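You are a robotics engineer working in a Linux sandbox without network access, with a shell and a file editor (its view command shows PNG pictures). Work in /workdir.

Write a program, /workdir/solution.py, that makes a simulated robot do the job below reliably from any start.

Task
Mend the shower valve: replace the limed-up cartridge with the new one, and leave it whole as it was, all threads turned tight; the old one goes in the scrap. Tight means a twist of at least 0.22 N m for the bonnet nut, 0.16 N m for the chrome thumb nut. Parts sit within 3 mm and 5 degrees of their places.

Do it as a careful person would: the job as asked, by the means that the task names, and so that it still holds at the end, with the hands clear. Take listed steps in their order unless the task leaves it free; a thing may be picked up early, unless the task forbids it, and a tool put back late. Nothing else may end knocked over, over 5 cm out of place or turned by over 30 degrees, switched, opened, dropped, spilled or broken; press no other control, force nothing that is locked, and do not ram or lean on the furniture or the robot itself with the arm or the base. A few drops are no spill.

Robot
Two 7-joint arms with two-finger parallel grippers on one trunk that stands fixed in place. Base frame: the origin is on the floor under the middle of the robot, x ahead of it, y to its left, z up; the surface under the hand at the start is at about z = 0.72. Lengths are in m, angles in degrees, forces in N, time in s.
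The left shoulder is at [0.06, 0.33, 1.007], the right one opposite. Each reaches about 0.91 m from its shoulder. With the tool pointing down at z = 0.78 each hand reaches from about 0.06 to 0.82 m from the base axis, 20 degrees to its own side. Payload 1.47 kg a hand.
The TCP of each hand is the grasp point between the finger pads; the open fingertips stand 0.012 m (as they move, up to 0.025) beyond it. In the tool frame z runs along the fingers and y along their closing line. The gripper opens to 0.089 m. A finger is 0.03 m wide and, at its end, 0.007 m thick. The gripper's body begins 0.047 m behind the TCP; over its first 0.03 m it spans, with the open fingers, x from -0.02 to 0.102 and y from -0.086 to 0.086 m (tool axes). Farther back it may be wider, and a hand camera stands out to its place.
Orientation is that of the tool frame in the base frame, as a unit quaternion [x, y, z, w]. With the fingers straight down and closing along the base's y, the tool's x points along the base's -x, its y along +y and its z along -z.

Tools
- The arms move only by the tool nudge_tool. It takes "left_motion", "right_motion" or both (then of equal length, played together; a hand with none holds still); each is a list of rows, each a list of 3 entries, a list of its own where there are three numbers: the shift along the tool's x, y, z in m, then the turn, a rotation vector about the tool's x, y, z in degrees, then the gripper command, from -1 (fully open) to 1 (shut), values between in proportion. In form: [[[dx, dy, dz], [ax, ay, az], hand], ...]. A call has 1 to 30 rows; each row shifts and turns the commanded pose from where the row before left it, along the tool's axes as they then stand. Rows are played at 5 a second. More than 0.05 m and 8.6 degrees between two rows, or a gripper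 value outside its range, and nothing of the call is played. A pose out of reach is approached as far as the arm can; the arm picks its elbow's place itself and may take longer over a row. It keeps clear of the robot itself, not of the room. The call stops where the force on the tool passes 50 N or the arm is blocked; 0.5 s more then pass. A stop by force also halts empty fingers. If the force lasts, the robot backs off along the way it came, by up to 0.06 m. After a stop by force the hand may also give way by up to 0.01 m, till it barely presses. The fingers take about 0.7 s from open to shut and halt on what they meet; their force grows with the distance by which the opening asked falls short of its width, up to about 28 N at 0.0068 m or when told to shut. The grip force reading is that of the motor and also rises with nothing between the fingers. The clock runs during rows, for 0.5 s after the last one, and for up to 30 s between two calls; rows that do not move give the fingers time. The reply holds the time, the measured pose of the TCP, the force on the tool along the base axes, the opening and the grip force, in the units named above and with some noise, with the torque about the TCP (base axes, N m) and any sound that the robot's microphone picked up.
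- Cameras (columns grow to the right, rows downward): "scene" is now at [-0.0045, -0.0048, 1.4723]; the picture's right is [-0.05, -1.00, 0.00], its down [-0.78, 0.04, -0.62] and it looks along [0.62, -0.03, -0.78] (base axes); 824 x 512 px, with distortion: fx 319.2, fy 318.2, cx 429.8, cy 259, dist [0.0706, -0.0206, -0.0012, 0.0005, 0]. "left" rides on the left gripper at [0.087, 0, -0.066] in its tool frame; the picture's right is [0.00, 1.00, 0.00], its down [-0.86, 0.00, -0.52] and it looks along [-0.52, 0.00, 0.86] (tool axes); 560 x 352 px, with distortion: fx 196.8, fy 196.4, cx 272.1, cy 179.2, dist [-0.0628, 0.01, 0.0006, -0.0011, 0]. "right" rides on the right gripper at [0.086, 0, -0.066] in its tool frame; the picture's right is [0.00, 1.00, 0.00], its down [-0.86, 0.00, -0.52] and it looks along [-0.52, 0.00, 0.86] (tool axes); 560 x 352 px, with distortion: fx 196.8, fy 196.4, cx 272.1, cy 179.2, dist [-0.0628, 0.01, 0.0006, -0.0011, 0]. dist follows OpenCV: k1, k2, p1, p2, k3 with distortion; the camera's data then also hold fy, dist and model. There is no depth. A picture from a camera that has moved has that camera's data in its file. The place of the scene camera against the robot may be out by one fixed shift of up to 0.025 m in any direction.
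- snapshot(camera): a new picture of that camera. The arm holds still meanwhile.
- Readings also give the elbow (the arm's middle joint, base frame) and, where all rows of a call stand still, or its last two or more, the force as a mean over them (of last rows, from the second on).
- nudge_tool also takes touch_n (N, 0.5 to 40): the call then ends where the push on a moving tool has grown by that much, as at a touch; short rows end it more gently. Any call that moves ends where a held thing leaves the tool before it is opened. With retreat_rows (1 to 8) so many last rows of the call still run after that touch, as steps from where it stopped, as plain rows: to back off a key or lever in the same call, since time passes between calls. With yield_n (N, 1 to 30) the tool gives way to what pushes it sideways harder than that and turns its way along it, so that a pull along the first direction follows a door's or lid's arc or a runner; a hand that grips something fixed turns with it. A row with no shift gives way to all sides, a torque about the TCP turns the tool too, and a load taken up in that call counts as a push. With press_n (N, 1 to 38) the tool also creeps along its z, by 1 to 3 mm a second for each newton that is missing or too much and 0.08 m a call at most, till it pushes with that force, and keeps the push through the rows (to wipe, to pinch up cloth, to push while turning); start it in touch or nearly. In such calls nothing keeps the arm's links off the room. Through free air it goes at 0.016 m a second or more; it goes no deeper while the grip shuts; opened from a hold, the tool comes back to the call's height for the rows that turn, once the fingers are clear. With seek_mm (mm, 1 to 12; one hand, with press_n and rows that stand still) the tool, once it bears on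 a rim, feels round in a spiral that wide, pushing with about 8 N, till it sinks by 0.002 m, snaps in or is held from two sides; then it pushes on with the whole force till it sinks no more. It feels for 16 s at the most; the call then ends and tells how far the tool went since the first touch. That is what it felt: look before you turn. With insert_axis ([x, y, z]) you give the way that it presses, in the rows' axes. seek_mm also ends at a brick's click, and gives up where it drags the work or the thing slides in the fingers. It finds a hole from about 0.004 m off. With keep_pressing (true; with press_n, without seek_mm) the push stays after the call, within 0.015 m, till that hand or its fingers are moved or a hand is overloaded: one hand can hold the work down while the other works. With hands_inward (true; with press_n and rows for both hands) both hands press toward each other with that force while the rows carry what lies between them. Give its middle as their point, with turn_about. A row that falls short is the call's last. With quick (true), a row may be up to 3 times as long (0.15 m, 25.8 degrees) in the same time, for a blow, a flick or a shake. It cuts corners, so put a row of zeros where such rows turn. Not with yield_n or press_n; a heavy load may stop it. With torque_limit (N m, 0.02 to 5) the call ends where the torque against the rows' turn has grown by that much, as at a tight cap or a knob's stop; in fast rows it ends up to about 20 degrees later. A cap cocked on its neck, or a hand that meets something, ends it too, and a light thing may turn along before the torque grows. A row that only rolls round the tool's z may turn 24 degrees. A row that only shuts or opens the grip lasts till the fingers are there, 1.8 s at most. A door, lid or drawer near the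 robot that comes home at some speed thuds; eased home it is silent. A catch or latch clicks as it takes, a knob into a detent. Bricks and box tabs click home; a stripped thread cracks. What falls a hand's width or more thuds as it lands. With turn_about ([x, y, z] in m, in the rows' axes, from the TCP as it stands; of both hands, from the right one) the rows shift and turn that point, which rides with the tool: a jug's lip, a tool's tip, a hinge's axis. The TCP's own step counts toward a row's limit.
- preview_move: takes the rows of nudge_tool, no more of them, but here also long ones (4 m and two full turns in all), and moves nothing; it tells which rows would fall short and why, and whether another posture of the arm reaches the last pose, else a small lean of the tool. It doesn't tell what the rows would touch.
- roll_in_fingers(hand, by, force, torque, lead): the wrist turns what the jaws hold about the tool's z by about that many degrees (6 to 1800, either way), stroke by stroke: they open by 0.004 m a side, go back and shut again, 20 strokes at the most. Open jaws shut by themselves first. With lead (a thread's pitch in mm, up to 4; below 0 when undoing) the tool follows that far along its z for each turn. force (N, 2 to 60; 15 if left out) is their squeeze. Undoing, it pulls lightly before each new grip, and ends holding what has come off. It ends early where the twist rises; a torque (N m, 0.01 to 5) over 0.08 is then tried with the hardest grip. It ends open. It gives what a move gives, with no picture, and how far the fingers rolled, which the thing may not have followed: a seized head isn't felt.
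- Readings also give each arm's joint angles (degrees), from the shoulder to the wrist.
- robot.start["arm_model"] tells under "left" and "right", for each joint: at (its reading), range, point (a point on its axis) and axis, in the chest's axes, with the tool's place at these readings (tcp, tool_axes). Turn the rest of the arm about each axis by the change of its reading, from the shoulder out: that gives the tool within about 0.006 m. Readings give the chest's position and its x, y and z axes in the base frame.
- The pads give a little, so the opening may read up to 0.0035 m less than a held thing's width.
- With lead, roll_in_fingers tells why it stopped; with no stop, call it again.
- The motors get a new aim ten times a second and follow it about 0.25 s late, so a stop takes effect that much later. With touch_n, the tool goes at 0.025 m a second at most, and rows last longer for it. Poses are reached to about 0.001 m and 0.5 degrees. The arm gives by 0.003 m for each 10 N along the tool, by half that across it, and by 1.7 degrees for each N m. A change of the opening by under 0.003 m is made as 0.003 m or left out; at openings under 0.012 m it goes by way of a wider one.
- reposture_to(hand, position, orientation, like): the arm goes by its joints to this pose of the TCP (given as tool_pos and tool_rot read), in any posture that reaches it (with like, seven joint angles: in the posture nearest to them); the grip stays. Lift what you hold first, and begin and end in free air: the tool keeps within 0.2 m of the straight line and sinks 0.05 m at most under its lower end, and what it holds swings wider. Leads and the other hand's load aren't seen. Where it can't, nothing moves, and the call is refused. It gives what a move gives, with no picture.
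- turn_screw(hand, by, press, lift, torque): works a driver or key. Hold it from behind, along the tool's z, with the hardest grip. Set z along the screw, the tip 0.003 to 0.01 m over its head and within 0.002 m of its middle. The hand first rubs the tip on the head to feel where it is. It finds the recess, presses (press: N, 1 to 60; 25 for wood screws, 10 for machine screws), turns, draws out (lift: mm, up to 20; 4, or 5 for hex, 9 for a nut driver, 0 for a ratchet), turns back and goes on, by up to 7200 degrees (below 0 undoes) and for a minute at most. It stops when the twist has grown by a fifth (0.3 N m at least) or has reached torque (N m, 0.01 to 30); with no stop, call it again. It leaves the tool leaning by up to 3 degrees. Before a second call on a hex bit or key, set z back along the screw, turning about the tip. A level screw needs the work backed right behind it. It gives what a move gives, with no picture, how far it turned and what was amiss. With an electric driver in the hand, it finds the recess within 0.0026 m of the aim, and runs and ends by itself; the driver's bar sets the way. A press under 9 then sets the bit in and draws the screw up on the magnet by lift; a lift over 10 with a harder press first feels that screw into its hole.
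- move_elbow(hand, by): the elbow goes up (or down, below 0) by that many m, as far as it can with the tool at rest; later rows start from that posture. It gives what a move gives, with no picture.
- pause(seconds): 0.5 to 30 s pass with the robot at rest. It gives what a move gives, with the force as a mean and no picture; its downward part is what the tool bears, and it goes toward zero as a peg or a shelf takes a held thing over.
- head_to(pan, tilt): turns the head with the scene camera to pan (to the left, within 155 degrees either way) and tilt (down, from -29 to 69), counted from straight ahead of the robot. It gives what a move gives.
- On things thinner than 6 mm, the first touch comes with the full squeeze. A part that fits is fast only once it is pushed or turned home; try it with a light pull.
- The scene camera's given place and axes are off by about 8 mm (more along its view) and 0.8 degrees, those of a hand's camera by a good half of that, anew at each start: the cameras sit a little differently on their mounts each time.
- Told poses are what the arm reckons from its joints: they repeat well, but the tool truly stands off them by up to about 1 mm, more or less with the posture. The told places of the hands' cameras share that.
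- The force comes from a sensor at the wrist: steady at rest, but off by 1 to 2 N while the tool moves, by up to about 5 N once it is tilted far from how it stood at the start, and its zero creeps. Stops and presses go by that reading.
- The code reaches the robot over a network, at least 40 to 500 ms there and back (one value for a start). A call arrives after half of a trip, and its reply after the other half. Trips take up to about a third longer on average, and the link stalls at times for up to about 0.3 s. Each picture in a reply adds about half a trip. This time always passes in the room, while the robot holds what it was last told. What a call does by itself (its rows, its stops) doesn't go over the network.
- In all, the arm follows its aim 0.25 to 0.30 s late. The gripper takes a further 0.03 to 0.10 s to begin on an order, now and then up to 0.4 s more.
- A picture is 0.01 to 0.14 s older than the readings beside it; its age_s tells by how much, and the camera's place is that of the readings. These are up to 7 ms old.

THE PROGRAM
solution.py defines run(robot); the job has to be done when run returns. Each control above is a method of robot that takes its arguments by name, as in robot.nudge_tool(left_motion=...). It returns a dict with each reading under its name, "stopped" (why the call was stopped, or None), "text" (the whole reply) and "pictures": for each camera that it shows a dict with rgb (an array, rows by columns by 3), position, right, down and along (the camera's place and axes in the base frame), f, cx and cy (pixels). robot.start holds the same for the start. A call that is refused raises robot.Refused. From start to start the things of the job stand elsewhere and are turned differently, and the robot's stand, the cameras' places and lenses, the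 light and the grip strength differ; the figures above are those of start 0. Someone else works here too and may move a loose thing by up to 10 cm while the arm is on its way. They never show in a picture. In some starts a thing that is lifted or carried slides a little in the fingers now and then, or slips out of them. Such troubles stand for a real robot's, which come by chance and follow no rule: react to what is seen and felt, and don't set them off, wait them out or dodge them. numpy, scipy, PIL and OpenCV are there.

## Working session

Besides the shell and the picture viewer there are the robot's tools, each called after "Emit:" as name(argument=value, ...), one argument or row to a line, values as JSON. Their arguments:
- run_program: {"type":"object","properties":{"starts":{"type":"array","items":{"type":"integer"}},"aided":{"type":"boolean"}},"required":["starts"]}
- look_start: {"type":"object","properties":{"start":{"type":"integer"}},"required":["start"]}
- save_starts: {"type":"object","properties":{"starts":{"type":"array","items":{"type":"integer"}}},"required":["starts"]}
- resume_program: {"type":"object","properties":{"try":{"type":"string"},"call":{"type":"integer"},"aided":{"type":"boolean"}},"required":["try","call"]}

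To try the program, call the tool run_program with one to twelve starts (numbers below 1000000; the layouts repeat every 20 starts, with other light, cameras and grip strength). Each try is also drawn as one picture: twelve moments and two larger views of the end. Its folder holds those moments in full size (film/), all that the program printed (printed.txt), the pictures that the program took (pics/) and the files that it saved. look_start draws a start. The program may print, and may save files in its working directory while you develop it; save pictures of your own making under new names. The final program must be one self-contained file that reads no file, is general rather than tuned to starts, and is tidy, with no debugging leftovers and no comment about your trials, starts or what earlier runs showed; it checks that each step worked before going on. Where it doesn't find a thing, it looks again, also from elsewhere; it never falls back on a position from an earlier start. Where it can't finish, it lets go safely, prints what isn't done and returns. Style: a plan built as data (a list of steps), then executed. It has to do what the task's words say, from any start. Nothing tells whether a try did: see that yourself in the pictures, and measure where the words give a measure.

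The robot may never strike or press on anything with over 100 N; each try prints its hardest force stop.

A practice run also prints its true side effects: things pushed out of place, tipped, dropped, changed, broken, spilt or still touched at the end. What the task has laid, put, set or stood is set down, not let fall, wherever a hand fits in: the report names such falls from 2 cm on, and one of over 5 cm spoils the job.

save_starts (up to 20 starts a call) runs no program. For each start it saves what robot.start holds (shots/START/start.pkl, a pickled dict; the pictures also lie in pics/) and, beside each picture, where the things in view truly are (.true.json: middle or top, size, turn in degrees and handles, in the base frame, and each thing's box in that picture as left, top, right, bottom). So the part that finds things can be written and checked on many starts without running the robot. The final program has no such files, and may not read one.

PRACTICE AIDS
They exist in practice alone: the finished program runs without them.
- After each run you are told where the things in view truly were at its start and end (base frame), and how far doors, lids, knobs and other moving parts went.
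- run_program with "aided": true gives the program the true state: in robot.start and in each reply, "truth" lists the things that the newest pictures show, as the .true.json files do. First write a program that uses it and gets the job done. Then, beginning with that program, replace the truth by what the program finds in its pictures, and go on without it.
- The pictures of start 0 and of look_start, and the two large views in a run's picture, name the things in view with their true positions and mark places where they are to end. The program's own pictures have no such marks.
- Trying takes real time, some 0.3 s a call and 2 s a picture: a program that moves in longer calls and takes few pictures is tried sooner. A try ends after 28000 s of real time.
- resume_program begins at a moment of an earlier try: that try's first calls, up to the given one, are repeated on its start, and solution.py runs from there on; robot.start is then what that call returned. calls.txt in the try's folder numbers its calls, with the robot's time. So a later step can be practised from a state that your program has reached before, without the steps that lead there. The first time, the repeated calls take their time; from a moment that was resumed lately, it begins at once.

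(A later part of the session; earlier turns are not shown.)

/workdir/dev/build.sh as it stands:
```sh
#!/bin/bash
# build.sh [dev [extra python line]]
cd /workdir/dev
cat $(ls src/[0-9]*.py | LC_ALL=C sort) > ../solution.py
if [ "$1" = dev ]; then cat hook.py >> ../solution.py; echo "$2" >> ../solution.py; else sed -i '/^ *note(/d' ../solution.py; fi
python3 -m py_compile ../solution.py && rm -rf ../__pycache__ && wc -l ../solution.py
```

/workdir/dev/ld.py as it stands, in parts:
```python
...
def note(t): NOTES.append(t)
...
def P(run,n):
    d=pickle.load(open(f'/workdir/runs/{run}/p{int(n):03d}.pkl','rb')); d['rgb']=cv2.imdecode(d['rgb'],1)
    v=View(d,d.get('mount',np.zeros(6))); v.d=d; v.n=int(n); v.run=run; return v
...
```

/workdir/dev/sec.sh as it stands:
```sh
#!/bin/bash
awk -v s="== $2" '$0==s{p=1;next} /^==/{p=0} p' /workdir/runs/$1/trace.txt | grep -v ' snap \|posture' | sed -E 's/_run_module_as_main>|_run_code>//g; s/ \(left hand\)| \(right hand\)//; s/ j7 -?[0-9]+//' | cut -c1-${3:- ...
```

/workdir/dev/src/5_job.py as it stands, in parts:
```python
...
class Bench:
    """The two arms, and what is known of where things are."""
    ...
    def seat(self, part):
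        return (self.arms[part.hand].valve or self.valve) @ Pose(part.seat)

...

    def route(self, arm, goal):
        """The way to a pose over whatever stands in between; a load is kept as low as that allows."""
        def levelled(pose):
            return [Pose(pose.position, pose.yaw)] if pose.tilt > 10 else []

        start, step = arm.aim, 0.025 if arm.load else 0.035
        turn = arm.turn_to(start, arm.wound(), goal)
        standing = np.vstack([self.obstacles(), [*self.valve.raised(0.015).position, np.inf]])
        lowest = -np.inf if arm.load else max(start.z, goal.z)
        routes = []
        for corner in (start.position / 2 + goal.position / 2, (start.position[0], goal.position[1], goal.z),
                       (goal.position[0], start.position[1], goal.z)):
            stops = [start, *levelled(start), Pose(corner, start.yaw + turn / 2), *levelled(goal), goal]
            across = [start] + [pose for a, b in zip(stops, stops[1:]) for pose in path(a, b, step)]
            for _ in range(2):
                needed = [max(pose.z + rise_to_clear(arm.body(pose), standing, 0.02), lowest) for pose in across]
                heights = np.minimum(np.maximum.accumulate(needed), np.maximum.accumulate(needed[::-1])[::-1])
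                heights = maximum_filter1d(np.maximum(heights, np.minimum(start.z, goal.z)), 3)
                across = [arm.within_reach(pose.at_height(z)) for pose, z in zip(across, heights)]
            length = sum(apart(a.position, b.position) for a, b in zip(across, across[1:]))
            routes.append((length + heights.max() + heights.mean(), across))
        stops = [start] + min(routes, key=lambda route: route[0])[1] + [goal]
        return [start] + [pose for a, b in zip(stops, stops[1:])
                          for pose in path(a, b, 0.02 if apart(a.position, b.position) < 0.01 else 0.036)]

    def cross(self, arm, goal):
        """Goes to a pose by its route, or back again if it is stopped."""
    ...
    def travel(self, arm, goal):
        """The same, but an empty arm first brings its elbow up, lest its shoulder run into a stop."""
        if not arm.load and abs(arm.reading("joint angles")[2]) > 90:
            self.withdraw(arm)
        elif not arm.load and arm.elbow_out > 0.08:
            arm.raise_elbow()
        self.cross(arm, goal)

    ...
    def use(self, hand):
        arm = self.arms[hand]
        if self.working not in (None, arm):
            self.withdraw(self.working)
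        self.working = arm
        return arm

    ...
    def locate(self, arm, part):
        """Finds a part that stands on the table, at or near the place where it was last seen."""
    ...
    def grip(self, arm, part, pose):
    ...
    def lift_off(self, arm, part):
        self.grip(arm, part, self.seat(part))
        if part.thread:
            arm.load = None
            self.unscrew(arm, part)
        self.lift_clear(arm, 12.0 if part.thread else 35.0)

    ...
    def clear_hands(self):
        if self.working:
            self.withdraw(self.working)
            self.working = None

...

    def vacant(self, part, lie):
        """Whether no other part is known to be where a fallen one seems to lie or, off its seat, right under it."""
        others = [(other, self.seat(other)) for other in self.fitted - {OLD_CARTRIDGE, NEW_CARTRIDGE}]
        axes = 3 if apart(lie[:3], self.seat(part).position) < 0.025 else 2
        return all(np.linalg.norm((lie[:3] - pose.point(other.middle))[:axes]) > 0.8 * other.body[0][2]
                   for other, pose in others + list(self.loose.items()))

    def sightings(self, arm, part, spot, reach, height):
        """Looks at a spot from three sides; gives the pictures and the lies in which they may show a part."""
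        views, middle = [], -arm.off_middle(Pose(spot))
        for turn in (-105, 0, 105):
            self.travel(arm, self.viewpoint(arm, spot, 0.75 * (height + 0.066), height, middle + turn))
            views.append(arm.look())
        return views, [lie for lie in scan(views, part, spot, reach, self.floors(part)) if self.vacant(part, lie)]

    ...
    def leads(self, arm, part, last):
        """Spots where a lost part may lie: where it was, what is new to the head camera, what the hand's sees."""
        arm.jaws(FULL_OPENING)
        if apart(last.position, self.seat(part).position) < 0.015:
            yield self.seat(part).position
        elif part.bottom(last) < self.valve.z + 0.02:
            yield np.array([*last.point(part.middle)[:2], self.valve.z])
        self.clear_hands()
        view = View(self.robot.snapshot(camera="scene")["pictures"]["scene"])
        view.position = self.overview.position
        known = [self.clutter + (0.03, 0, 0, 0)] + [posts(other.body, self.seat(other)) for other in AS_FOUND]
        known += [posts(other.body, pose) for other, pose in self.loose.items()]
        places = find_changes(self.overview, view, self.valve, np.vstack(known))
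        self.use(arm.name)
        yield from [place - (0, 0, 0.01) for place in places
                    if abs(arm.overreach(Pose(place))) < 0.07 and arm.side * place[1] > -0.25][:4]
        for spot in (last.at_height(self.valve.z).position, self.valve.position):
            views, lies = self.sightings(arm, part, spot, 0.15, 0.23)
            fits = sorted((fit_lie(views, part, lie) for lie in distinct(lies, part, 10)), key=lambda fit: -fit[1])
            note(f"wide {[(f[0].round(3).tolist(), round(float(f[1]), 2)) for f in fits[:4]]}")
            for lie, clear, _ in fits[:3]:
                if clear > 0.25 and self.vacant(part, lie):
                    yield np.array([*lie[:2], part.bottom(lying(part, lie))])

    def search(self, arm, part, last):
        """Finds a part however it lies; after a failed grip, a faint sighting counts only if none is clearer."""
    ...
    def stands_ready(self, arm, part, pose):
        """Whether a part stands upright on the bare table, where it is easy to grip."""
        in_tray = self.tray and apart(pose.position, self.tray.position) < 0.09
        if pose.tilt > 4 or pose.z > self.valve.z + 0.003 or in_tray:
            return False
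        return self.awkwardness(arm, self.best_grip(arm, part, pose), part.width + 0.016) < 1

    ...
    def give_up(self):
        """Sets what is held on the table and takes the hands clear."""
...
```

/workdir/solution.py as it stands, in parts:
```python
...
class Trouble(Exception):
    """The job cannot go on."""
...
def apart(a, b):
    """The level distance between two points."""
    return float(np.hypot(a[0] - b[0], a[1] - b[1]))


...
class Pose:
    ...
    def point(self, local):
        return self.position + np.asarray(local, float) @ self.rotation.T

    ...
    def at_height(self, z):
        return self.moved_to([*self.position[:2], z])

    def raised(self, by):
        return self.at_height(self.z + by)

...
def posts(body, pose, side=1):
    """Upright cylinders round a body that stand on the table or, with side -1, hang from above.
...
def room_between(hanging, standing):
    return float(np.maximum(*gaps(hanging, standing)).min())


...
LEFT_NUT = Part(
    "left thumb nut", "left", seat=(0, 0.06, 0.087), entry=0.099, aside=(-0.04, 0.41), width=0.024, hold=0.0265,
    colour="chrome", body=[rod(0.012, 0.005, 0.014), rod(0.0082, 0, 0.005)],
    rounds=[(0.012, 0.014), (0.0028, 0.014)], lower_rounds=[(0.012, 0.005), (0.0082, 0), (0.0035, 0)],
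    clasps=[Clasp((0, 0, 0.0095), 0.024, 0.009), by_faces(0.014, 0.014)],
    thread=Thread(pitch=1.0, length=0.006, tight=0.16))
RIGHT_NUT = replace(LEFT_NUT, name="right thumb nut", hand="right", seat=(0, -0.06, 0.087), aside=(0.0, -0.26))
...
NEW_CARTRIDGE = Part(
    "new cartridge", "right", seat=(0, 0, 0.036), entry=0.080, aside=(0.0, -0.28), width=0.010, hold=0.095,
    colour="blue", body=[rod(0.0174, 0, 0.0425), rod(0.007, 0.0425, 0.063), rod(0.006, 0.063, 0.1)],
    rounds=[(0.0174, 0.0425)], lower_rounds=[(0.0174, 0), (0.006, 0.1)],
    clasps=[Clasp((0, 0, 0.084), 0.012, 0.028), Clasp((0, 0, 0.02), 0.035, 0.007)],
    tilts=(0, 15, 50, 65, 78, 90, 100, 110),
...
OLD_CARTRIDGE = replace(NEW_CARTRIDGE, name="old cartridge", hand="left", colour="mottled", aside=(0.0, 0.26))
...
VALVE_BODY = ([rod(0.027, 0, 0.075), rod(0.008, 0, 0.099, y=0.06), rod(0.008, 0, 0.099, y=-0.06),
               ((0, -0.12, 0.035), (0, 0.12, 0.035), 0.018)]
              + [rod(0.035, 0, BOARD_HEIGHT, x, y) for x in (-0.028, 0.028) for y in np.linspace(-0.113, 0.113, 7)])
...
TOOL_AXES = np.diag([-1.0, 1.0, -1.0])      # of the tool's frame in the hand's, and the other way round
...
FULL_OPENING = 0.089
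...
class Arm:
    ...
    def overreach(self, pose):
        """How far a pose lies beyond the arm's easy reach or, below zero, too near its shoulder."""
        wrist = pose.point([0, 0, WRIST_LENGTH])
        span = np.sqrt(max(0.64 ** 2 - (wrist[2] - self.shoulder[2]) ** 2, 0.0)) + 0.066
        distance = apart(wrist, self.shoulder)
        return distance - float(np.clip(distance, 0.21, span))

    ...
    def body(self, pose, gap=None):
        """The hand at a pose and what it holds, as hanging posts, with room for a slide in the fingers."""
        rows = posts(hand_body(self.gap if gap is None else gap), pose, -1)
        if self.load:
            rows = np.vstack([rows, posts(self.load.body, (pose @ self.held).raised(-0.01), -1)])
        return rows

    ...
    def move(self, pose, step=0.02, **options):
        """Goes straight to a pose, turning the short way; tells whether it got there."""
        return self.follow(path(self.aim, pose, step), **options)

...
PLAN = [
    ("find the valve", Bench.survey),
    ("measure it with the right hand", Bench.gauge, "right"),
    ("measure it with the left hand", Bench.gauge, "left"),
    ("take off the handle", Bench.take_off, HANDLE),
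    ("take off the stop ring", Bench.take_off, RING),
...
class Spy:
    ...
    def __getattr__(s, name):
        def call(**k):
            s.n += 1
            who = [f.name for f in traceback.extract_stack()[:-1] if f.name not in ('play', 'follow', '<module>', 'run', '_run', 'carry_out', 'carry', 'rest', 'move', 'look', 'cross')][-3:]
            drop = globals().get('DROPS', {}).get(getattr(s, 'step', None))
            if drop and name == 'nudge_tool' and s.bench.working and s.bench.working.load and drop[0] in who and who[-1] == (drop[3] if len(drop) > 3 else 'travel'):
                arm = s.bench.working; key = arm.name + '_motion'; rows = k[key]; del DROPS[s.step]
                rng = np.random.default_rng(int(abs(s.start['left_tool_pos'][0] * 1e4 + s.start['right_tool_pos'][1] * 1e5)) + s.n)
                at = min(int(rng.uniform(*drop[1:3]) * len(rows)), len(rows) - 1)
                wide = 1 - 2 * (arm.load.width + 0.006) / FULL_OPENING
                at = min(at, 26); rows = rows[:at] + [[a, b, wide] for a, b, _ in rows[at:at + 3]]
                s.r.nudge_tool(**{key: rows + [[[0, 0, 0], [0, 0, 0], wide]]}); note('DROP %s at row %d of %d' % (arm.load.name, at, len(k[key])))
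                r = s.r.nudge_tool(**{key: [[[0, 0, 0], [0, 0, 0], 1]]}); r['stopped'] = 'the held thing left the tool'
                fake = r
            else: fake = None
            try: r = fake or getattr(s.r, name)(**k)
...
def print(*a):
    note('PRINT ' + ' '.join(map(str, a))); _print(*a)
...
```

```bash
cd /workdir/dev; ./sec.sh 037_start63 "undo the right thumb nut" 200 | grep -v "sightings>travel\|withdraw" | grep -A30 DROP | head -24; echo; echo ======66; ./sec.sh 037_start66 "undo the right thumb nut" 200 | grep -v "sightings>travel\|withdraw" | grep -A60 DROP | head -60
```

```text
      * DROP right thumb nut at row 2 of 17
155 t712 r put_aside>set_down>travel p 0.5745 -0.1991 0.8520 e -0.2 0.1 14.4 F 0.3 0.1 -0.1 Tz -0.01 g 0.0000 23 
        T chrome thumb nut 0.863 -0.293 0.733 y-140 t90
      * PRINT undo the right thumb nut: the right thumb nut slipped out of the fingers
156 t713 r back_off>jaws p 0.5746 -0.1991 0.8520 e -0.2 0.1 14.4 F 0.4 0.1 0.0 Tz -0.01 g 0.0141 0 
157 t715 r back_off p 0.5750 -0.1987 0.8919 e -0.2 0.0 14.4 F 0.3 -0.3 0.0 Tz -0.01 g 0.0141 0 
158 t716 r search>leads>jaws p 0.5750 -0.1987 0.8918 e -0.2 0.0 14.4 F 0.3 -0.4 -0.1 Tz -0.01 g 0.0889 0 
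      * changes [(0.237, [0.851, -0.296]), (0.206, [0.878, -0.302]), (0.18, [0.5, -0.668]), (0.077, [0.473, 0.46]), (0.074, [0.407, -0.551]), (0.069, [0.857, -0.245])]
      * close [0.4713, -0.6875, 0.7298, -0.0058, 0.0, -0.0] 0.15
      * close [0.3981, -0.5284, 0.7329, 1.8342, 77.644, 0.0] 0.10
      * close [0.4005, -0.601, 0.7329, 177.8119, 71.2941, 0.0] 0.11
      * wide [([0.524, -0.179, 0.732, 209.119, 143.223, 0.0], 0.41), ([0.577, -0.177, 0.748, 298.94, 163.509, 0.0], 0.39), ([0.576, -0.176, 0.733, 64.489, 17.212, 0.0], 0.3), ([0.577, -0.12, 0.818, 16
      * close [0.5261, -0.1862, 0.7324, 269.0287, 68.2122, 0.0] 0.25
      * close [0.5764, -0.179, 0.7533, 272.7359, 69.5188, 0.0] 0.40
      * close [0.5756, -0.1749, 0.7464, -3.5473, 180.0, 0.0] 0.30
      * close [0.5725, -0.1786, 0.7538, 264.5775, 69.5028, -0.0] 0.35
      * wide [([0.524, -0.179, 0.731, 223.222, 138.778, 0.0], 0.32), ([0.565, -0.008, 0.751, 164.34, 15.852, 0.0], 0.31), ([0.623, 0.079, 0.732, 45.571, 148.589, -0.0], 0.29), ([0.577, -0.175, 0.748, 
      * close [0.5263, -0.1866, 0.7322, 269.7526, 67.7879, 0.0] 0.26
      * close [0.5888, -0.0222, 0.7275, 13.9472, -0.0, 0.0] 0.25
      * close [0.6234, 0.0841, 0.732, 91.0122, 97.3426, -0.0] 0.29
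      * PRINT undo the right thumb nut: the right thumb nut was not found
243 t982 r back_off p 0.6448 0.0579 0.8820 e 0.2 0.2 -46.7 F 1.0 -0.1 0.1 Tz -0.01 g 0.0889 0 
244 t983 r search>leads>jaws p 0.6450 0.0577 0.8817 e 0.2 0.2 -46.7 F 0.9 0.0 0.1 Tz 0.00 g 0.0889 0 
      * changes [(0.236, [0.851, -0.296]), (0.202, [0.878, -0.302]), (0.077, [0.788, 0.385]), (0.077, [0.473, 0.46]), (0.074, [0.5, -0.668]), (0.063, [0.854, -0.239])]

======66
      * DROP right thumb nut at row 3 of 17
111 t580 r put_aside>set_down>travel p 0.5750 -0.1215 0.8358 e -0.1 -0.2 5.7 F 0.5 0.0 -0.1 Tz 0.01 g 0.0000 22 heard: thud, thud
        T chrome thumb nut 0.283 0.164 0.007 y-145 t180
      * PRINT undo the right thumb nut: the right thumb nut slipped out of the fingers
112 t582 r back_off>jaws p 0.5753 -0.1212 0.8357 e -0.1 -0.2 5.7 F 0.3 -0.3 -0.1 Tz 0.01 g 0.0141 0 
113 t584 r back_off p 0.5755 -0.1207 0.8760 e -0.1 -0.2 5.7 F 0.5 -0.1 0.1 Tz 0.01 g 0.0141 0 
114 t585 r search>leads>jaws p 0.5756 -0.1208 0.8759 e -0.1 -0.2 5.7 F 0.4 -0.2 -0.2 Tz 0.02 g 0.0890 0 
      * changes [(0.235, [0.506, 0.653]), (0.068, [0.518, 0.488]), (0.058, [0.485, 0.5]), (0.05, [0.797, 0.344])]
      * wide [([0.576, -0.076, 0.749, 297.653, 166.733, -0.0], 0.44), ([0.524, -0.079, 0.732, 206.197, 146.703, 0.0], 0.41), ([0.577, -0.078, 0.733, 62.645, -0.0, -0.0], 0.29), ([0.538, -0.021, 0.733,
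      * close [0.5773, -0.0786, 0.754, 270.699, 69.9278, 0.0] 0.41
      * regrip 1.12 awk 2.53 tilt 2 width 0.024 end 68.0
134 t655 r recover>turn_up>jaws p 0.5935 -0.0985 0.8325 e -0.1 -0.1 -54.3 F 0.0 0.0 -0.3 Tz 0.01 g 0.0355 0 
135 t661 r recover>turn_up>travel p 0.5781 -0.0862 0.8166 e -0.0 -1.8 90.5 F 0.5 0.1 -0.1 Tz 0.01 g 0.0355 0 
136 t662 r recover>turn_up>settle p 0.5777 -0.0864 0.8158 e 0.2 -1.8 90.5 F 0.3 -0.1 -0.3 Tz 0.02 g 0.0355 0 
137 t663 r recover>turn_up>settle p 0.5778 -0.0864 0.8159 e 0.2 -1.8 90.5 F 0.1 0.2 -0.2 Tz 0.02 g 0.0355 0 
138 t664 r recover>turn_up>settle p 0.5777 -0.0876 0.8160 e 0.2 -1.8 90.5 F 0.2 0.1 -0.1 Tz 0.01 g 0.0355 0 
139 t668 r recover>turn_up>feel p 0.5771 -0.0882 0.7752 e 0.2 -1.8 90.5 F 0.0 0.0 -0.1 Tz 0.01 g 0.0355 0 
140 t670 r recover>turn_up>jaws p 0.5753 -0.0879 0.7754 e 0.3 -1.8 90.5 F -3.2 -0.7 0.4 Tz -0.03 g 0.0182 28 
      * PRINT undo the right thumb nut: the fingers did not close on the right thumb nut
141 t671 r back_off>jaws p 0.5774 -0.0882 0.7752 e 0.2 -1.7 90.5 F 0.0 -0.1 -0.1 Tz 0.01 g 0.0323 0 
142 t673 r back_off p 0.5772 -0.0882 0.8158 e 0.2 -1.7 90.5 F -0.1 0.2 -0.4 Tz 0.00 g 0.0323 0 
143 t674 r search>leads>jaws p 0.5772 -0.0881 0.8156 e 0.3 -1.8 90.5 F 0.1 0.1 -0.3 Tz 0.00 g 0.0890 0 
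      * changes [(0.229, [0.503, 0.656])]
      * wide [([0.525, -0.08, 0.732, 227.089, 144.164, 0.0], 0.39), ([0.578, -0.075, 0.752, 76.023, 104.345, 0.0], 0.32), ([0.614, 0.042, 0.732, 196.32, 17.671, -0.0], 0.28), ([0.605, 0.065, 0.732, 26
      * close [0.527, -0.0838, 0.7337, 262.5348, 107.3967, -0.0] 0.24
      * close [0.5777, -0.0787, 0.7536, 272.6453, 69.4787, -0.0] 0.43
      * close [0.5963, 0.0533, 0.7854, 347.7828, 113.5219, 0.0] 0.29
      * close [0.5774, 0.0828, 0.7531, 347.4374, 106.5098, 0.0] 0.24
      * wide [([0.577, -0.076, 0.749, 334.696, 156.385, 0.0], 0.33), ([0.543, -0.053, 0.733, 82.246, 41.405, 0.0], 0.29), ([0.569, 0.014, 0.733, 137.319, 46.799, 0.0], 0.29), ([0.524, -0.081, 0.732, 2
      * close [0.5778, -0.0787, 0.7532, 270.9329, 69.8686, 0.0] 0.41
      * close [0.5237, -0.0804, 0.7315, 207.9559, 142.529, -0.0] 0.27
      * close [0.5242, -0.0785, 0.733, 168.8713, 65.4679, -0.0] 0.20
      * close [0.5443, 0.0372, 0.8077, 157.7451, 70.8461, 0.0] 0.27
      * close [0.5394, 0.0526, 0.8167, 106.5376, 39.3318, 0.0] 0.17
      * regrip 1.24 awk 2.57 tilt 21 width 0.024 end 48.0
221 t940 r recover>turn_up>jaws p 0.5655 0.0172 0.9151 e 0.4 0.2 -44.9 F 0.5 0.3 -0.3 Tz 0.01 g 0.0355 0 
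222 t946 r recover>turn_up>travel p 0.5799 -0.0933 0.9153 e -0.3 -7.5 93.0 F 0.5 0.1 -0.4 Tz 0.02 g 0.0355 0 
223 t949 r recover>turn_up>travel p 0.5798 -0.0935 0.8102 e -0.1 -21.4 93.1 F 0.0 0.1 -0.8 Tz 0.02 g 0.0355 0 
224 t949 r recover>turn_up>settle p 0.5799 -0.0934 0.8102 e -0.1 -21.4 93.1 F 0.1 0.1 -1.1 Tz 0.03 g 0.0355 0 
225 t950 r recover>turn_up>settle p 0.5790 -0.0931 0.8105 e -0.1 -21.4 93.1 F 0.0 0.1 -1.0 Tz 0.02 g 0.0355 0 
226 t951 r recover>turn_up>settle p 0.5787 -0.0942 0.8093 e -0.1 -21.4 93.1 F 0.3 0.3 -1.1 Tz 0.03 g 0.0355 0 
227 t956 r recover>turn_up>feel p 0.5787 -0.0922 0.7694 e -0.1 -21.4 93.1 F 0.2 -0.1 -0.9 Tz 0.03 g 0.0355 0 
228 t956 r recover>turn_up>jaws p 0.5760 -0.0922 0.7694 e -0.0 -21.8 93.1 F -6.6 -0.6 3.3 Tz 0.01 g 0.0192 28 
229 t958 r turn_up>lift_clear>feel p 0.5759 -0.0921 0.7695 e -0.1 -21.5 93.1 F -0.3 0.6 -0.9 Tz 0.19 g 0.0192 28 stopped in row 3: touch
230 t959 r lift_clear>release>jaws p 0.5759 -0.0921 0.7696 e -0.1 -21.5 93.1 F 0.1 0.3 -1.0 Tz 0.02 g 0.0326 0 
231 t960 r turn_up>lift_clear>release p 0.5757 -0.0922 0.8057 e -0.1 -21.5 93.1 F 0.0 0.3 -1.2 Tz 0.01 g 0.0326 0 
      * PRINT undo the right thumb nut: the right thumb nut did not come free
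232 t962 r back_off p 0.5758 -0.0929 0.8462 e -0.1 -21.5 93.1 F 0.3 0.3 -1.1 Tz 0.03 g 0.0326 0 
      * PRINT Stopped: 3 attempts failed. Not done: undo the right thumb nut; screw on the right thumb nut; screw on the left thumb nut; fit the stop ring; fit the handle; take the hands clear.
      * valve left [0.5746 0.0496 0.7205] -0.15 mount [-0.0004  0.0031 -0.0056  0.0111  0.0049  0.0007]
      * valve right [0.5751 0.0498 0.7205] 0.09 mount [-0.0051  0.0028 -0.0074 -0.0018 -0.0034 -0.0013]
      * cpu 126
```

```bash
cd /workdir/dev; python3 - <<'EOF'
p='src/5_job.py'; s=open(p).read()
old=s[s.index("    def vacant(self, part, lie):"):s.index("    def sightings(")]
new='''    def vacant(self, part, lie):
        """Whether nothing else is known to be where a fallen part seems to lie, nor another part right under it."""
        on_seat = apart(lie, self.seat(part).position) < 0.025
        if not on_seat and room_between(np.array([[*lie[:3], -0.006]]), posts(VALVE_BODY, self.valve)) < 0:
            return False
        others = [(other, self.seat(other)) for other in self.fitted - {OLD_CARTRIDGE, NEW_CARTRIDGE}]
        return all(np.linalg.norm((lie[:3] - pose.point(other.middle)) * (1, 1, on_seat)) > 0.8 * other.body[0][2]
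                   for other, pose in others + list(self.loose.items()))

'''
s=s.replace(old,new)
s=s.replace("if abs(arm.overreach(Pose(place))) < 0.07 and arm.side * place[1] > -0.25][:4]","if -0.07 < arm.overreach(Pose(place)) < 0.15 and arm.side * place[1] > -0.25][:4]")
open(p,'w').write(s)
EOF
cat > t_vac.py <<'EOF'
exec(open('ld.py').read())
import re
bad=0;n=0
for f in sorted(glob.glob('/workdir/runs/0[23]*/trace.txt')):
    t=open(f).read(); m=re.search(r'valve left \[\s*(\S+)\s+(\S+)\s+([\d.]+)',t)
    if not m or int(f.split('/')[3][:3])<25: continue
    v=Pose([float(x) for x in m.groups()])
    for l,c in re.findall(r'\* close (\[.*\]) (\S+)',t):
        lie=np.array(eval(l)); c=float(c)
        if c>=0.38:
            n+=1
            if apart(lie,v.position)>0.025 and room_between(np.array([[*lie[:3], -0.006]]), posts(VALVE_BODY, v))<0: print(f.split('/')[3],(lie[:3]-v.position).round(3),lie[4],c)
print(n)
EOF
python3 t_vac.py
cat > x_roll.py <<'EOF'
DROPS={}
import inspect,textwrap
exec(textwrap.dedent(_ROUTE).replace('def route','def _route2').replace('for corner in (start.position / 2 + goal.position / 2, (start.position[0], goal.position[1], goal.z),','for corner in (').replace('start.position[1], goal.z)):','start.position[1], goal.z),):'))
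_dead=set(); _done=set()
def _cycle(self,part,k):
    if part in _dead or (part,k) in _done: return
    rng=np.random.default_rng(int(abs(self.robot.start['left_tool_pos'][0]*1e4+self.robot.start['right_tool_pos'][1]*1e5))+self.robot.n)
    arm=self.use(part.hand)
    if not arm.load:
        if part in self.fitted: self.lift_off(arm,part)
        else:
            self.grip(arm,part,self.locate(arm,part))
            self.travel(arm,Pose(self.seat(part).at_height(self.valve.z+part.entry+0.01+part.hold).position,arm.aim.yaw))
    x=(0,0.04,0.09,-0.09)[rng.integers(4)]
    goal=Pose(self.valve.point([x,0.3*arm.side,0.045+part.hold]),arm.aim.yaw)
    poses=_route2(self,arm,goal)
    d=np.cumsum([0]+[apart(a.position,b.position) for a,b in zip(poses,poses[1:])]); P=np.array([p.position for p in poses])
    s=rng.uniform(-0.02,0.10); ss=np.arange(s-0.2,s+0.08,0.025); wide=1-2*(part.width+0.006)/FULL_OPENING
    pts=[np.array([np.interp(q,d,P[:,j]) for j in range(3)]) if q>0 else P[0] for q in ss]
    rows=[[(TOOL_AXES@arm.aim.rotation.T@(b-a)).tolist(),[0,0,0],wide if q>s+0.001 else 1] for a,b,q in zip([P[0]]+pts,pts,ss)]
    _done.add((part,k))
    arm.reply=self.robot.nudge_tool(**{arm.name+'_motion':rows}); arm.aim=arm.pose; arm.load=None; arm.opening=part.width+0.006
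    arm.move(arm.aim.raised(0.05)); arm.reply=self.robot.pause(seconds=10)
    at=np.array([np.interp(s+0.02,d,P[:,j]) for j in range(3)])
    self.lost=part,Pose(at-(0,0,part.hold))
    other=RIGHT_NUT if part is LEFT_NUT else LEFT_NUT
    op=self.seat(other).position if other in self.fitted else self.loose[other].position if other in self.loose else _where.get(other,np.zeros(3))
    def find(cam): return [t for t in self.robot.r.snapshot(camera=cam)['truth'] if 'thumb' in t['name'] and np.linalg.norm(np.array(t['centre'])-op)>0.02]
    T=find(arm.name)
    if not T: self.clear_hands(); T=find('scene')
    c=np.array(T[0]['centre']) if T else None
    note('ROLL x=%.2f s=%.3f end=%s dist=%s tilt=%s over=%s'%(x,s,T and (c-self.valve.position).round(3).tolist(),T and round(apart(c,at),3),T and T[0].get('tilt'),T and [round(a.overreach(Pose(c)),2) for a in (arm,self.arms['left' if arm.side<0 else 'right'])]))
    if T: _where[part]=c
    if T and c[2]<0.5: _dead.add(part); self.lost=None
    elif T and not T[0].get('tilt') and self.stands_ready(arm,part,Pose(c-(0,0,0.007))): self.loose[part]=Pose([*c[:2],self.valve.z]); self.lost=None
_where={}
_P=PLAN[:5]
for part in (RIGHT_NUT,LEFT_NUT): _P+=[(f'cycle {k} {part.name}',_cycle,part,k) for k in range(10)]+[(f'last {part.name}',lambda b,p,k:None,part,0)]
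PLAN[:]=_P
_co=carry_out
def carry_out(bench,words,*a):
    try: _co(bench,words,*a)
    except Trouble as t:
        if len(a)<3: raise
        note(f'TROUBLE {words}'); bench.give_up(); bench.lost=None; bench.blocked=[]; _dead.add(a[1])
_se=Bench.search
def _se2(self,*a):
    try: return _se(self,*a)
    except Setback as e:
        if 'not found' in str(e): note('NOTFOUND'); raise Trouble(str(e))
        raise
Bench.search=_se2
_print=lambda *a:None
ATTEMPTS=6
EOF
./build.sh dev "$(python3 -c "
s=open('src/5_job.py').read(); print('_ROUTE='+repr(s[s.index('    def route('):s.index('    def cross(')]))")
$(cat x_roll.py)"; cd ..; python3 -c "
import solution as s; print(len(s.PLAN), s._route2)"; rm -rf __pycache__ trace.txt
```

```text
025_start0 [ 0.    -0.06   0.097] -0.0 0.52
025_start0 [ 0.003 -0.124  0.031] 25.0845 0.39
025_start5 [0.002 0.101 0.035] 95.7741 0.43
025_start5 [ 0.003 -0.1    0.036] 71.4088 0.53
025_start5 [ 0.003 -0.1    0.036] 84.1193 0.54
025_start5 [-0.    -0.06   0.097] -0.0 0.56
025_start5 [ 0.003 -0.125  0.031] 111.7616 0.39
025_start7 [-0.    -0.06   0.097] 0.0 0.66
028_start7 [0.014 0.028 0.015] 0.0 0.38
037_start63 [ 0.001 -0.128  0.033] 69.5188 0.4
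037_start63 [ 0.002 -0.128  0.033] 69.2916 0.38
037_start63 [ 0.001 -0.128  0.033] 68.7983 0.39
037_start66 [ 0.003 -0.128  0.033] 69.9278 0.41
037_start66 [ 0.003 -0.128  0.033] 69.4787 0.43
037_start66 [ 0.003 -0.128  0.033] 69.8686 0.41
504
1853 ../solution.py
27 <function _route2 at 0x7efe63f680e0>
```

Emit:
run_program(
  starts=[80,81,82,83,84,85,86,87,88,89,90,91],
  aided=true,
)

```text
start 80: the program ran to its end; ended at 2065 s after 507 calls; force stops 1, the hardest at 51 N; side effects: none; picture: runs/038_start80/film.png
truly, at the start (base frame, m): new cartridge middle [0.526, -0.301, 0.77], turned -111.0 degrees; face plate middle [0.525, -0.05, 0.814], turned -90.0 degrees; shower handle middle [0.505, -0.05, 0.85], turned -90.0 degrees; chrome thumb nut middle [0.525, 0.01, 0.814], turned -90.0 degrees; chrome thumb nut middle [0.525, -0.11, 0.814], turned -90.0 degrees; scrap top [0.685, 0.31, 0.724], turned -90.0 degrees
truly, at the end (base frame, m): new cartridge middle [0.526, -0.301, 0.77], turned -111.0 degrees; face plate middle [0.525, -0.05, 0.814], turned -90.0 degrees; stop ring middle [0.545, 0.37, 0.725], turned -90.0 degrees; shower handle middle [0.47, 0.439, 0.735], turned -60.0 degrees; chrome thumb nut middle [0.503, 0.046, 0.745], turned -138.0 degrees; limed-up cartridge middle [0.522, -0.05, 0.806], turned -92.0 degrees; scrap top [0.685, 0.31, 0.724], turned -90.0 degrees

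start 81: the program ran to its end; ended at 1657 s after 497 calls; force stops 0; side effects: none; picture: runs/038_start81/film.png
truly, at the start (base frame, m): new cartridge middle [0.62, -0.126, 0.77], turned 96.0 degrees; face plate middle [0.575, 0.05, 0.814], turned -90.0 degrees; stop ring middle [0.575, 0.05, 0.83], turned -90.0 degrees; shower handle middle [0.555, 0.05, 0.85], turned -90.0 degrees; chrome thumb nut middle [0.575, 0.11, 0.814], turned -90.0 degrees; chrome thumb nut middle [0.575, -0.01, 0.814], turned -90.0 degrees; scrap top [0.735, 0.41, 0.724], turned -90.0 degrees
truly, at the end (base frame, m): new cartridge middle [0.62, -0.126, 0.77], turned 96.0 degrees; face plate middle [0.574, 0.051, 0.814], turned -90.0 degrees; stop ring middle [0.615, 0.469, 0.725], turned -30.0 degrees; shower handle middle [0.51, 0.438, 0.735], turned -137.0 degrees; limed-up cartridge middle [0.573, 0.05, 0.806], turned -90.0 degrees; scrap top [0.736, 0.411, 0.724], turned -90.0 degrees; scrap tray middle [0.736, 0.411, 0.735], turned -90.0 degrees; shower valve leaflet middle [0.82, -0.01, 0.853], turned -92.0 degrees

start 82: the program ran to its end; ended at 1484 s after 440 calls; force stops 0; side effects: none; picture: runs/038_start82/film.png
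truly, at the start (base frame, m): new cartridge middle [0.513, -0.296, 0.77], turned 123.0 degrees; face plate middle [0.575, -0.1, 0.814], turned -90.0 degrees; stop ring middle [0.575, -0.1, 0.83], turned -90.0 degrees; shower handle middle [0.555, -0.1, 0.85], turned -90.0 degrees; chrome thumb nut middle [0.575, -0.04, 0.814], turned -90.0 degrees; chrome thumb nut middle [0.575, -0.16, 0.814], turned -90.0 degrees; scrap top [0.735, 0.26, 0.724], turned -90.0 degrees; scrap tray middle [0.735, 0.26, 0.735], turned -90.0 degrees
truly, at the end (base frame, m): new cartridge middle [0.513, -0.296, 0.77], turned 123.0 degrees; face plate middle [0.575, -0.1, 0.814], turned -90.0 degrees; stop ring middle [0.593, 0.319, 0.725], turned -90.0 degrees; shower handle middle [0.517, 0.389, 0.735], turned -60.0 degrees; chrome thumb nut middle [0.788, -0.194, 0.727], turned -24.0 degrees; limed-up cartridge middle [0.573, -0.1, 0.806], turned -90.0 degrees; scrap top [0.735, 0.26, 0.724], turned -90.0 degrees

start 83: the program ran to its end; ended at 2095 s after 643 calls; force stops 0; side effects: valve nut1 on the floor; picture: runs/038_start83/film.png
truly, at the start (base frame, m): new cartridge middle [0.738, -0.179, 0.77], turned -118.0 degrees; face plate middle [0.575, -0.05, 0.814], turned -90.0 degrees; stop ring middle [0.575, -0.05, 0.83], turned -90.0 degrees; shower handle middle [0.555, -0.05, 0.85], turned -90.0 degrees; chrome thumb nut middle [0.575, 0.01, 0.814], turned -90.0 degrees; chrome thumb nut middle [0.575, -0.11, 0.814], turned -90.0 degrees; scrap top [0.735, 0.31, 0.724], turned -90.0 degrees
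truly, at the end (base frame, m): new cartridge middle [0.738, -0.179, 0.77], turned -118.0 degrees; face plate middle [0.575, -0.05, 0.814], turned -90.0 degrees; stop ring middle [0.596, 0.371, 0.725], turned -90.0 degrees; shower handle middle [0.516, 0.448, 0.735], turned -88.0 degrees; chrome thumb nut middle [0.588, 0.138, 0.733], turned -75.0 degrees; limed-up cartridge middle [0.573, -0.05, 0.806], turned -90.0 degrees; scrap top [0.735, 0.31, 0.724], turned -90.0 degrees

start 84: the program ran to its end; ended at 3279 s after 1017 calls; force stops 0; side effects: none; picture: runs/038_start84/film.png
truly, at the start (base frame, m): new cartridge middle [0.465, -0.406, 0.77], turned 159.0 degrees; face plate middle [0.375, 0.0, 0.814], turned -90.0 degrees; shower handle middle [0.355, 0.0, 0.85], turned -90.0 degrees; chrome thumb nut middle [0.375, 0.06, 0.814], turned -90.0 degrees; chrome thumb nut middle [0.375, -0.06, 0.814], turned -90.0 degrees; scrap top [0.535, 0.36, 0.724], turned -90.0 degrees; scrap tray middle [0.535, 0.36, 0.735], turned -90.0 degrees; shower valve leaflet middle [0.743, -0.035, 0.853], turned -91.0 degrees
truly, at the end (base frame, m): new cartridge middle [0.465, -0.406, 0.77], turned 159.0 degrees; face plate middle [0.375, 0.0, 0.814], turned -90.0 degrees; stop ring middle [0.416, 0.419, 0.725], turned -30.0 degrees; shower handle middle [0.252, 0.496, 0.735], turned -31.0 degrees; chrome thumb nut middle [0.472, 0.415, 0.733], turned 47.0 degrees; limed-up cartridge middle [0.373, 0.0, 0.806], turned -90.0 degrees; scrap top [0.536, 0.36, 0.724], turned -91.0 degrees; scrap tray middle [0.536, 0.36, 0.735], turned -91.0 degrees

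start 85: the program ran to its end; ended at 2581 s after 674 calls; force stops 5, the hardest at 73 N; side effects: none; picture: runs/038_start85/film.png
truly, at the start (base frame, m): new cartridge middle [0.408, -0.257, 0.77], turned -103.0 degrees; face plate middle [0.475, -0.05, 0.814], turned -90.0 degrees; stop ring middle [0.475, -0.05, 0.83], turned -90.0 degrees; shower handle middle [0.455, -0.05, 0.85], turned -90.0 degrees; chrome thumb nut middle [0.475, 0.01, 0.814], turned -90.0 degrees; chrome thumb nut middle [0.475, -0.11, 0.814], turned -90.0 degrees; scrap top [0.635, 0.31, 0.724], turned -90.0 degrees; scrap tray middle [0.635, 0.31, 0.735], turned -90.0 degrees; shower valve leaflet middle [0.736, -0.121, 0.853], turned -87.0 degrees
truly, at the end (base frame, m): new cartridge middle [0.408, -0.257, 0.77], turned -103.0 degrees; face plate middle [0.475, -0.05, 0.814], turned -90.0 degrees; stop ring middle [0.494, 0.37, 0.725], turned -90.0 degrees; shower handle middle [0.419, 0.439, 0.735], turned -60.0 degrees; chrome thumb nut middle [0.449, 0.016, 0.745], turned -1.0 degrees; chrome thumb nut middle [0.546, -0.066, 0.73], turned -109.0 degrees; limed-up cartridge middle [0.473, -0.05, 0.806], turned -90.0 degrees; scrap top [0.635, 0.31, 0.724], turned -90.0 degrees

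start 86: the program ran to its end; ended at 2293 s after 651 calls; force stops 0; side effects: none; picture: runs/038_start86/film.png
truly, at the start (base frame, m): new cartridge middle [0.697, -0.141, 0.77], turned 169.0 degrees; face plate middle [0.575, 0.05, 0.814], turned -90.0 degrees; stop ring middle [0.575, 0.05, 0.83], turned -90.0 degrees; shower handle middle [0.555, 0.05, 0.85], turned -90.0 degrees; chrome thumb nut middle [0.575, 0.11, 0.814], turned -90.0 degrees; chrome thumb nut middle [0.575, -0.01, 0.814], turned -90.0 degrees; scrap top [0.735, 0.41, 0.724], turned -90.0 degrees
truly, at the end (base frame, m):

start 87: the program ran to its end; ended at 589 s after 105 calls; force stops 0; side effects: valve nut0 on the floor; valve nut1 on the floor; picture: runs/038_start87/film.png
truly, at the start (base frame, m): new cartridge middle [0.717, -0.307, 0.77], turned 133.0 degrees; face plate middle [0.525, -0.1, 0.814], turned -90.0 degrees; shower handle middle [0.505, -0.1, 0.85], turned -90.0 degrees; chrome thumb nut middle [0.525, -0.04, 0.814], turned -90.0 degrees; chrome thumb nut middle [0.525, -0.16, 0.814], turned -90.0 degrees; scrap top [0.685, 0.26, 0.724], turned -90.0 degrees
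truly, at the end (base frame, m): new cartridge middle [0.717, -0.307, 0.77], turned 133.0 degrees; face plate middle [0.525, -0.1, 0.814], turned -90.0 degrees; stop ring middle [0.578, 0.371, 0.725], turned -144.0 degrees; shower handle middle [0.467, 0.389, 0.735], turned -60.0 degrees; chrome thumb nut middle [0.375, -0.861, 0.012], turned -161.0 degrees; limed-up cartridge middle [0.523, -0.1, 0.806], turned -90.0 degrees; scrap top [0.685, 0.26, 0.724], turned -90.0 degrees; scrap tray middle [0.685, 0.26, 0.735], turned -90.0 degrees

start 88: the program ran to its end; ended at 2352 s after 761 calls; force stops 0; side effects: valve nut0 on the floor; valve nut1 on the floor; picture: runs/038_start88/film.png
truly, at the start (base frame, m): new cartridge middle [0.557, -0.332, 0.77], turned 99.0 degrees; face plate middle [0.375, 0.0, 0.814], turned -90.0 degrees; shower handle middle [0.355, 0.0, 0.85], turned -90.0 degrees; chrome thumb nut middle [0.375, 0.06, 0.814], turned -90.0 degrees; chrome thumb nut middle [0.375, -0.06, 0.814], turned -90.0 degrees; scrap top [0.535, 0.36, 0.724], turned -90.0 degrees; shower valve leaflet middle [0.735, -0.051, 0.853], turned -73.0 degrees
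truly, at the end (base frame, m): new cartridge middle [0.557, -0.332, 0.77], turned 99.0 degrees; face plate middle [0.375, 0.0, 0.814], turned -90.0 degrees; stop ring middle [0.394, 0.421, 0.725], turned -90.0 degrees; shower handle middle [0.324, 0.482, 0.735], turned -30.0 degrees; limed-up cartridge middle [0.373, 0.0, 0.806], turned -90.0 degrees; scrap top [0.535, 0.36, 0.724], turned -90.0 degrees; scrap tray middle [0.535, 0.36, 0.735], turned -90.0 degrees; shower valve leaflet middle [0.735, -0.051, 0.853], turned -73.0 degrees

start 89: the program ran to its end; ended at 1192 s after 317 calls; force stops 0; side effects: valve nut0 on the floor; picture: runs/038_start89/film.png
truly, at the start (base frame, m): new cartridge middle [0.735, -0.3, 0.77], turned 108.0 degrees; face plate middle [0.425, 0.0, 0.814], turned -90.0 degrees; shower handle middle [0.405, 0.0, 0.85], turned -90.0 degrees; chrome thumb nut middle [0.425, 0.06, 0.814], turned -90.0 degrees; chrome thumb nut middle [0.425, -0.06, 0.814], turned -90.0 degrees; scrap top [0.585, 0.36, 0.724], turned -90.0 degrees; shower valve leaflet middle [0.676, 0.034, 0.853], turned -81.0 degrees; scrap tray middle [0.585, 0.36, 0.735], turned -90.0 degrees
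truly, at the end (base frame, m): new cartridge middle [0.735, -0.3, 0.77], turned 108.0 degrees; face plate middle [0.425, 0.0, 0.814], turned -90.0 degrees; stop ring middle [0.463, 0.421, 0.725], turned -30.0 degrees; shower handle middle [0.374, 0.482, 0.735], turned -30.0 degrees; limed-up cartridge middle [0.423, 0.0, 0.806], turned -90.0 degrees; scrap top [0.585, 0.36, 0.724], turned -90.0 degrees; shower valve leaflet middle [0.676, 0.034, 0.853], turned -81.0 degrees; scrap tray middle [0.585, 0.36, 0.735], turned -90.0 degrees

start 90: the program ran to its end; ended at 1658 s after 403 calls; force stops 0; side effects: valve nut0 on the floor; picture: runs/038_start90/film.png
truly, at the start (base frame, m): new cartridge middle [0.72, -0.066, 0.77], turned 66.0 degrees; face plate middle [0.575, 0.05, 0.814], turned -90.0 degrees; stop ring middle [0.575, 0.05, 0.83], turned -90.0 degrees; shower handle middle [0.555, 0.05, 0.85], turned -90.0 degrees; chrome thumb nut middle [0.575, 0.11, 0.814], turned -90.0 degrees; chrome thumb nut middle [0.575, -0.01, 0.814], turned -90.0 degrees; scrap top [0.735, 0.41, 0.724], turned -90.0 degrees
truly, at the end (base frame, m):

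start 91: the program ran to its end; ended at 2477 s after 694 calls; force stops 0; side effects: none; picture: runs/038_start91/film.png
truly, at the start (base frame, m): new cartridge middle [0.462, -0.355, 0.77], turned 125.0 degrees; face plate middle [0.475, 0.0, 0.814], turned -90.0 degrees; stop ring middle [0.475, 0.0, 0.83], turned -90.0 degrees; shower handle middle [0.455, 0.0, 0.85], turned -90.0 degrees; chrome thumb nut middle [0.475, 0.06, 0.814], turned -90.0 degrees; chrome thumb nut middle [0.475, -0.06, 0.814], turned -90.0 degrees; scrap top [0.635, 0.36, 0.724], turned -90.0 degrees; shower valve leaflet middle [0.719, -0.103, 0.853], turned -104.0 degrees; scrap tray middle [0.635, 0.36, 0.735], turned -90.0 degrees
truly, at the end (base frame, m): new cartridge middle [0.462, -0.355, 0.77], turned 125.0 degrees; face plate middle [0.475, 0.0, 0.814], turned -90.0 degrees; stop ring middle [0.498, 0.42, 0.725], turned -90.0 degrees; shower handle middle [0.428, 0.484, 0.735], turned -30.0 degrees; chrome thumb nut middle [0.4, 0.016, 0.727], turned -178.0 degrees; chrome thumb nut middle [0.608, -0.108, 0.732], turned -87.0 degrees; limed-up cartridge middle [0.473, 0.0, 0.806], turned -90.0 degrees; scrap top [0.635, 0.36, 0.724], turned -90.0 degrees; scrap tray middle [0.635, 0.36, 0.735], turned -90.0 degrees
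```

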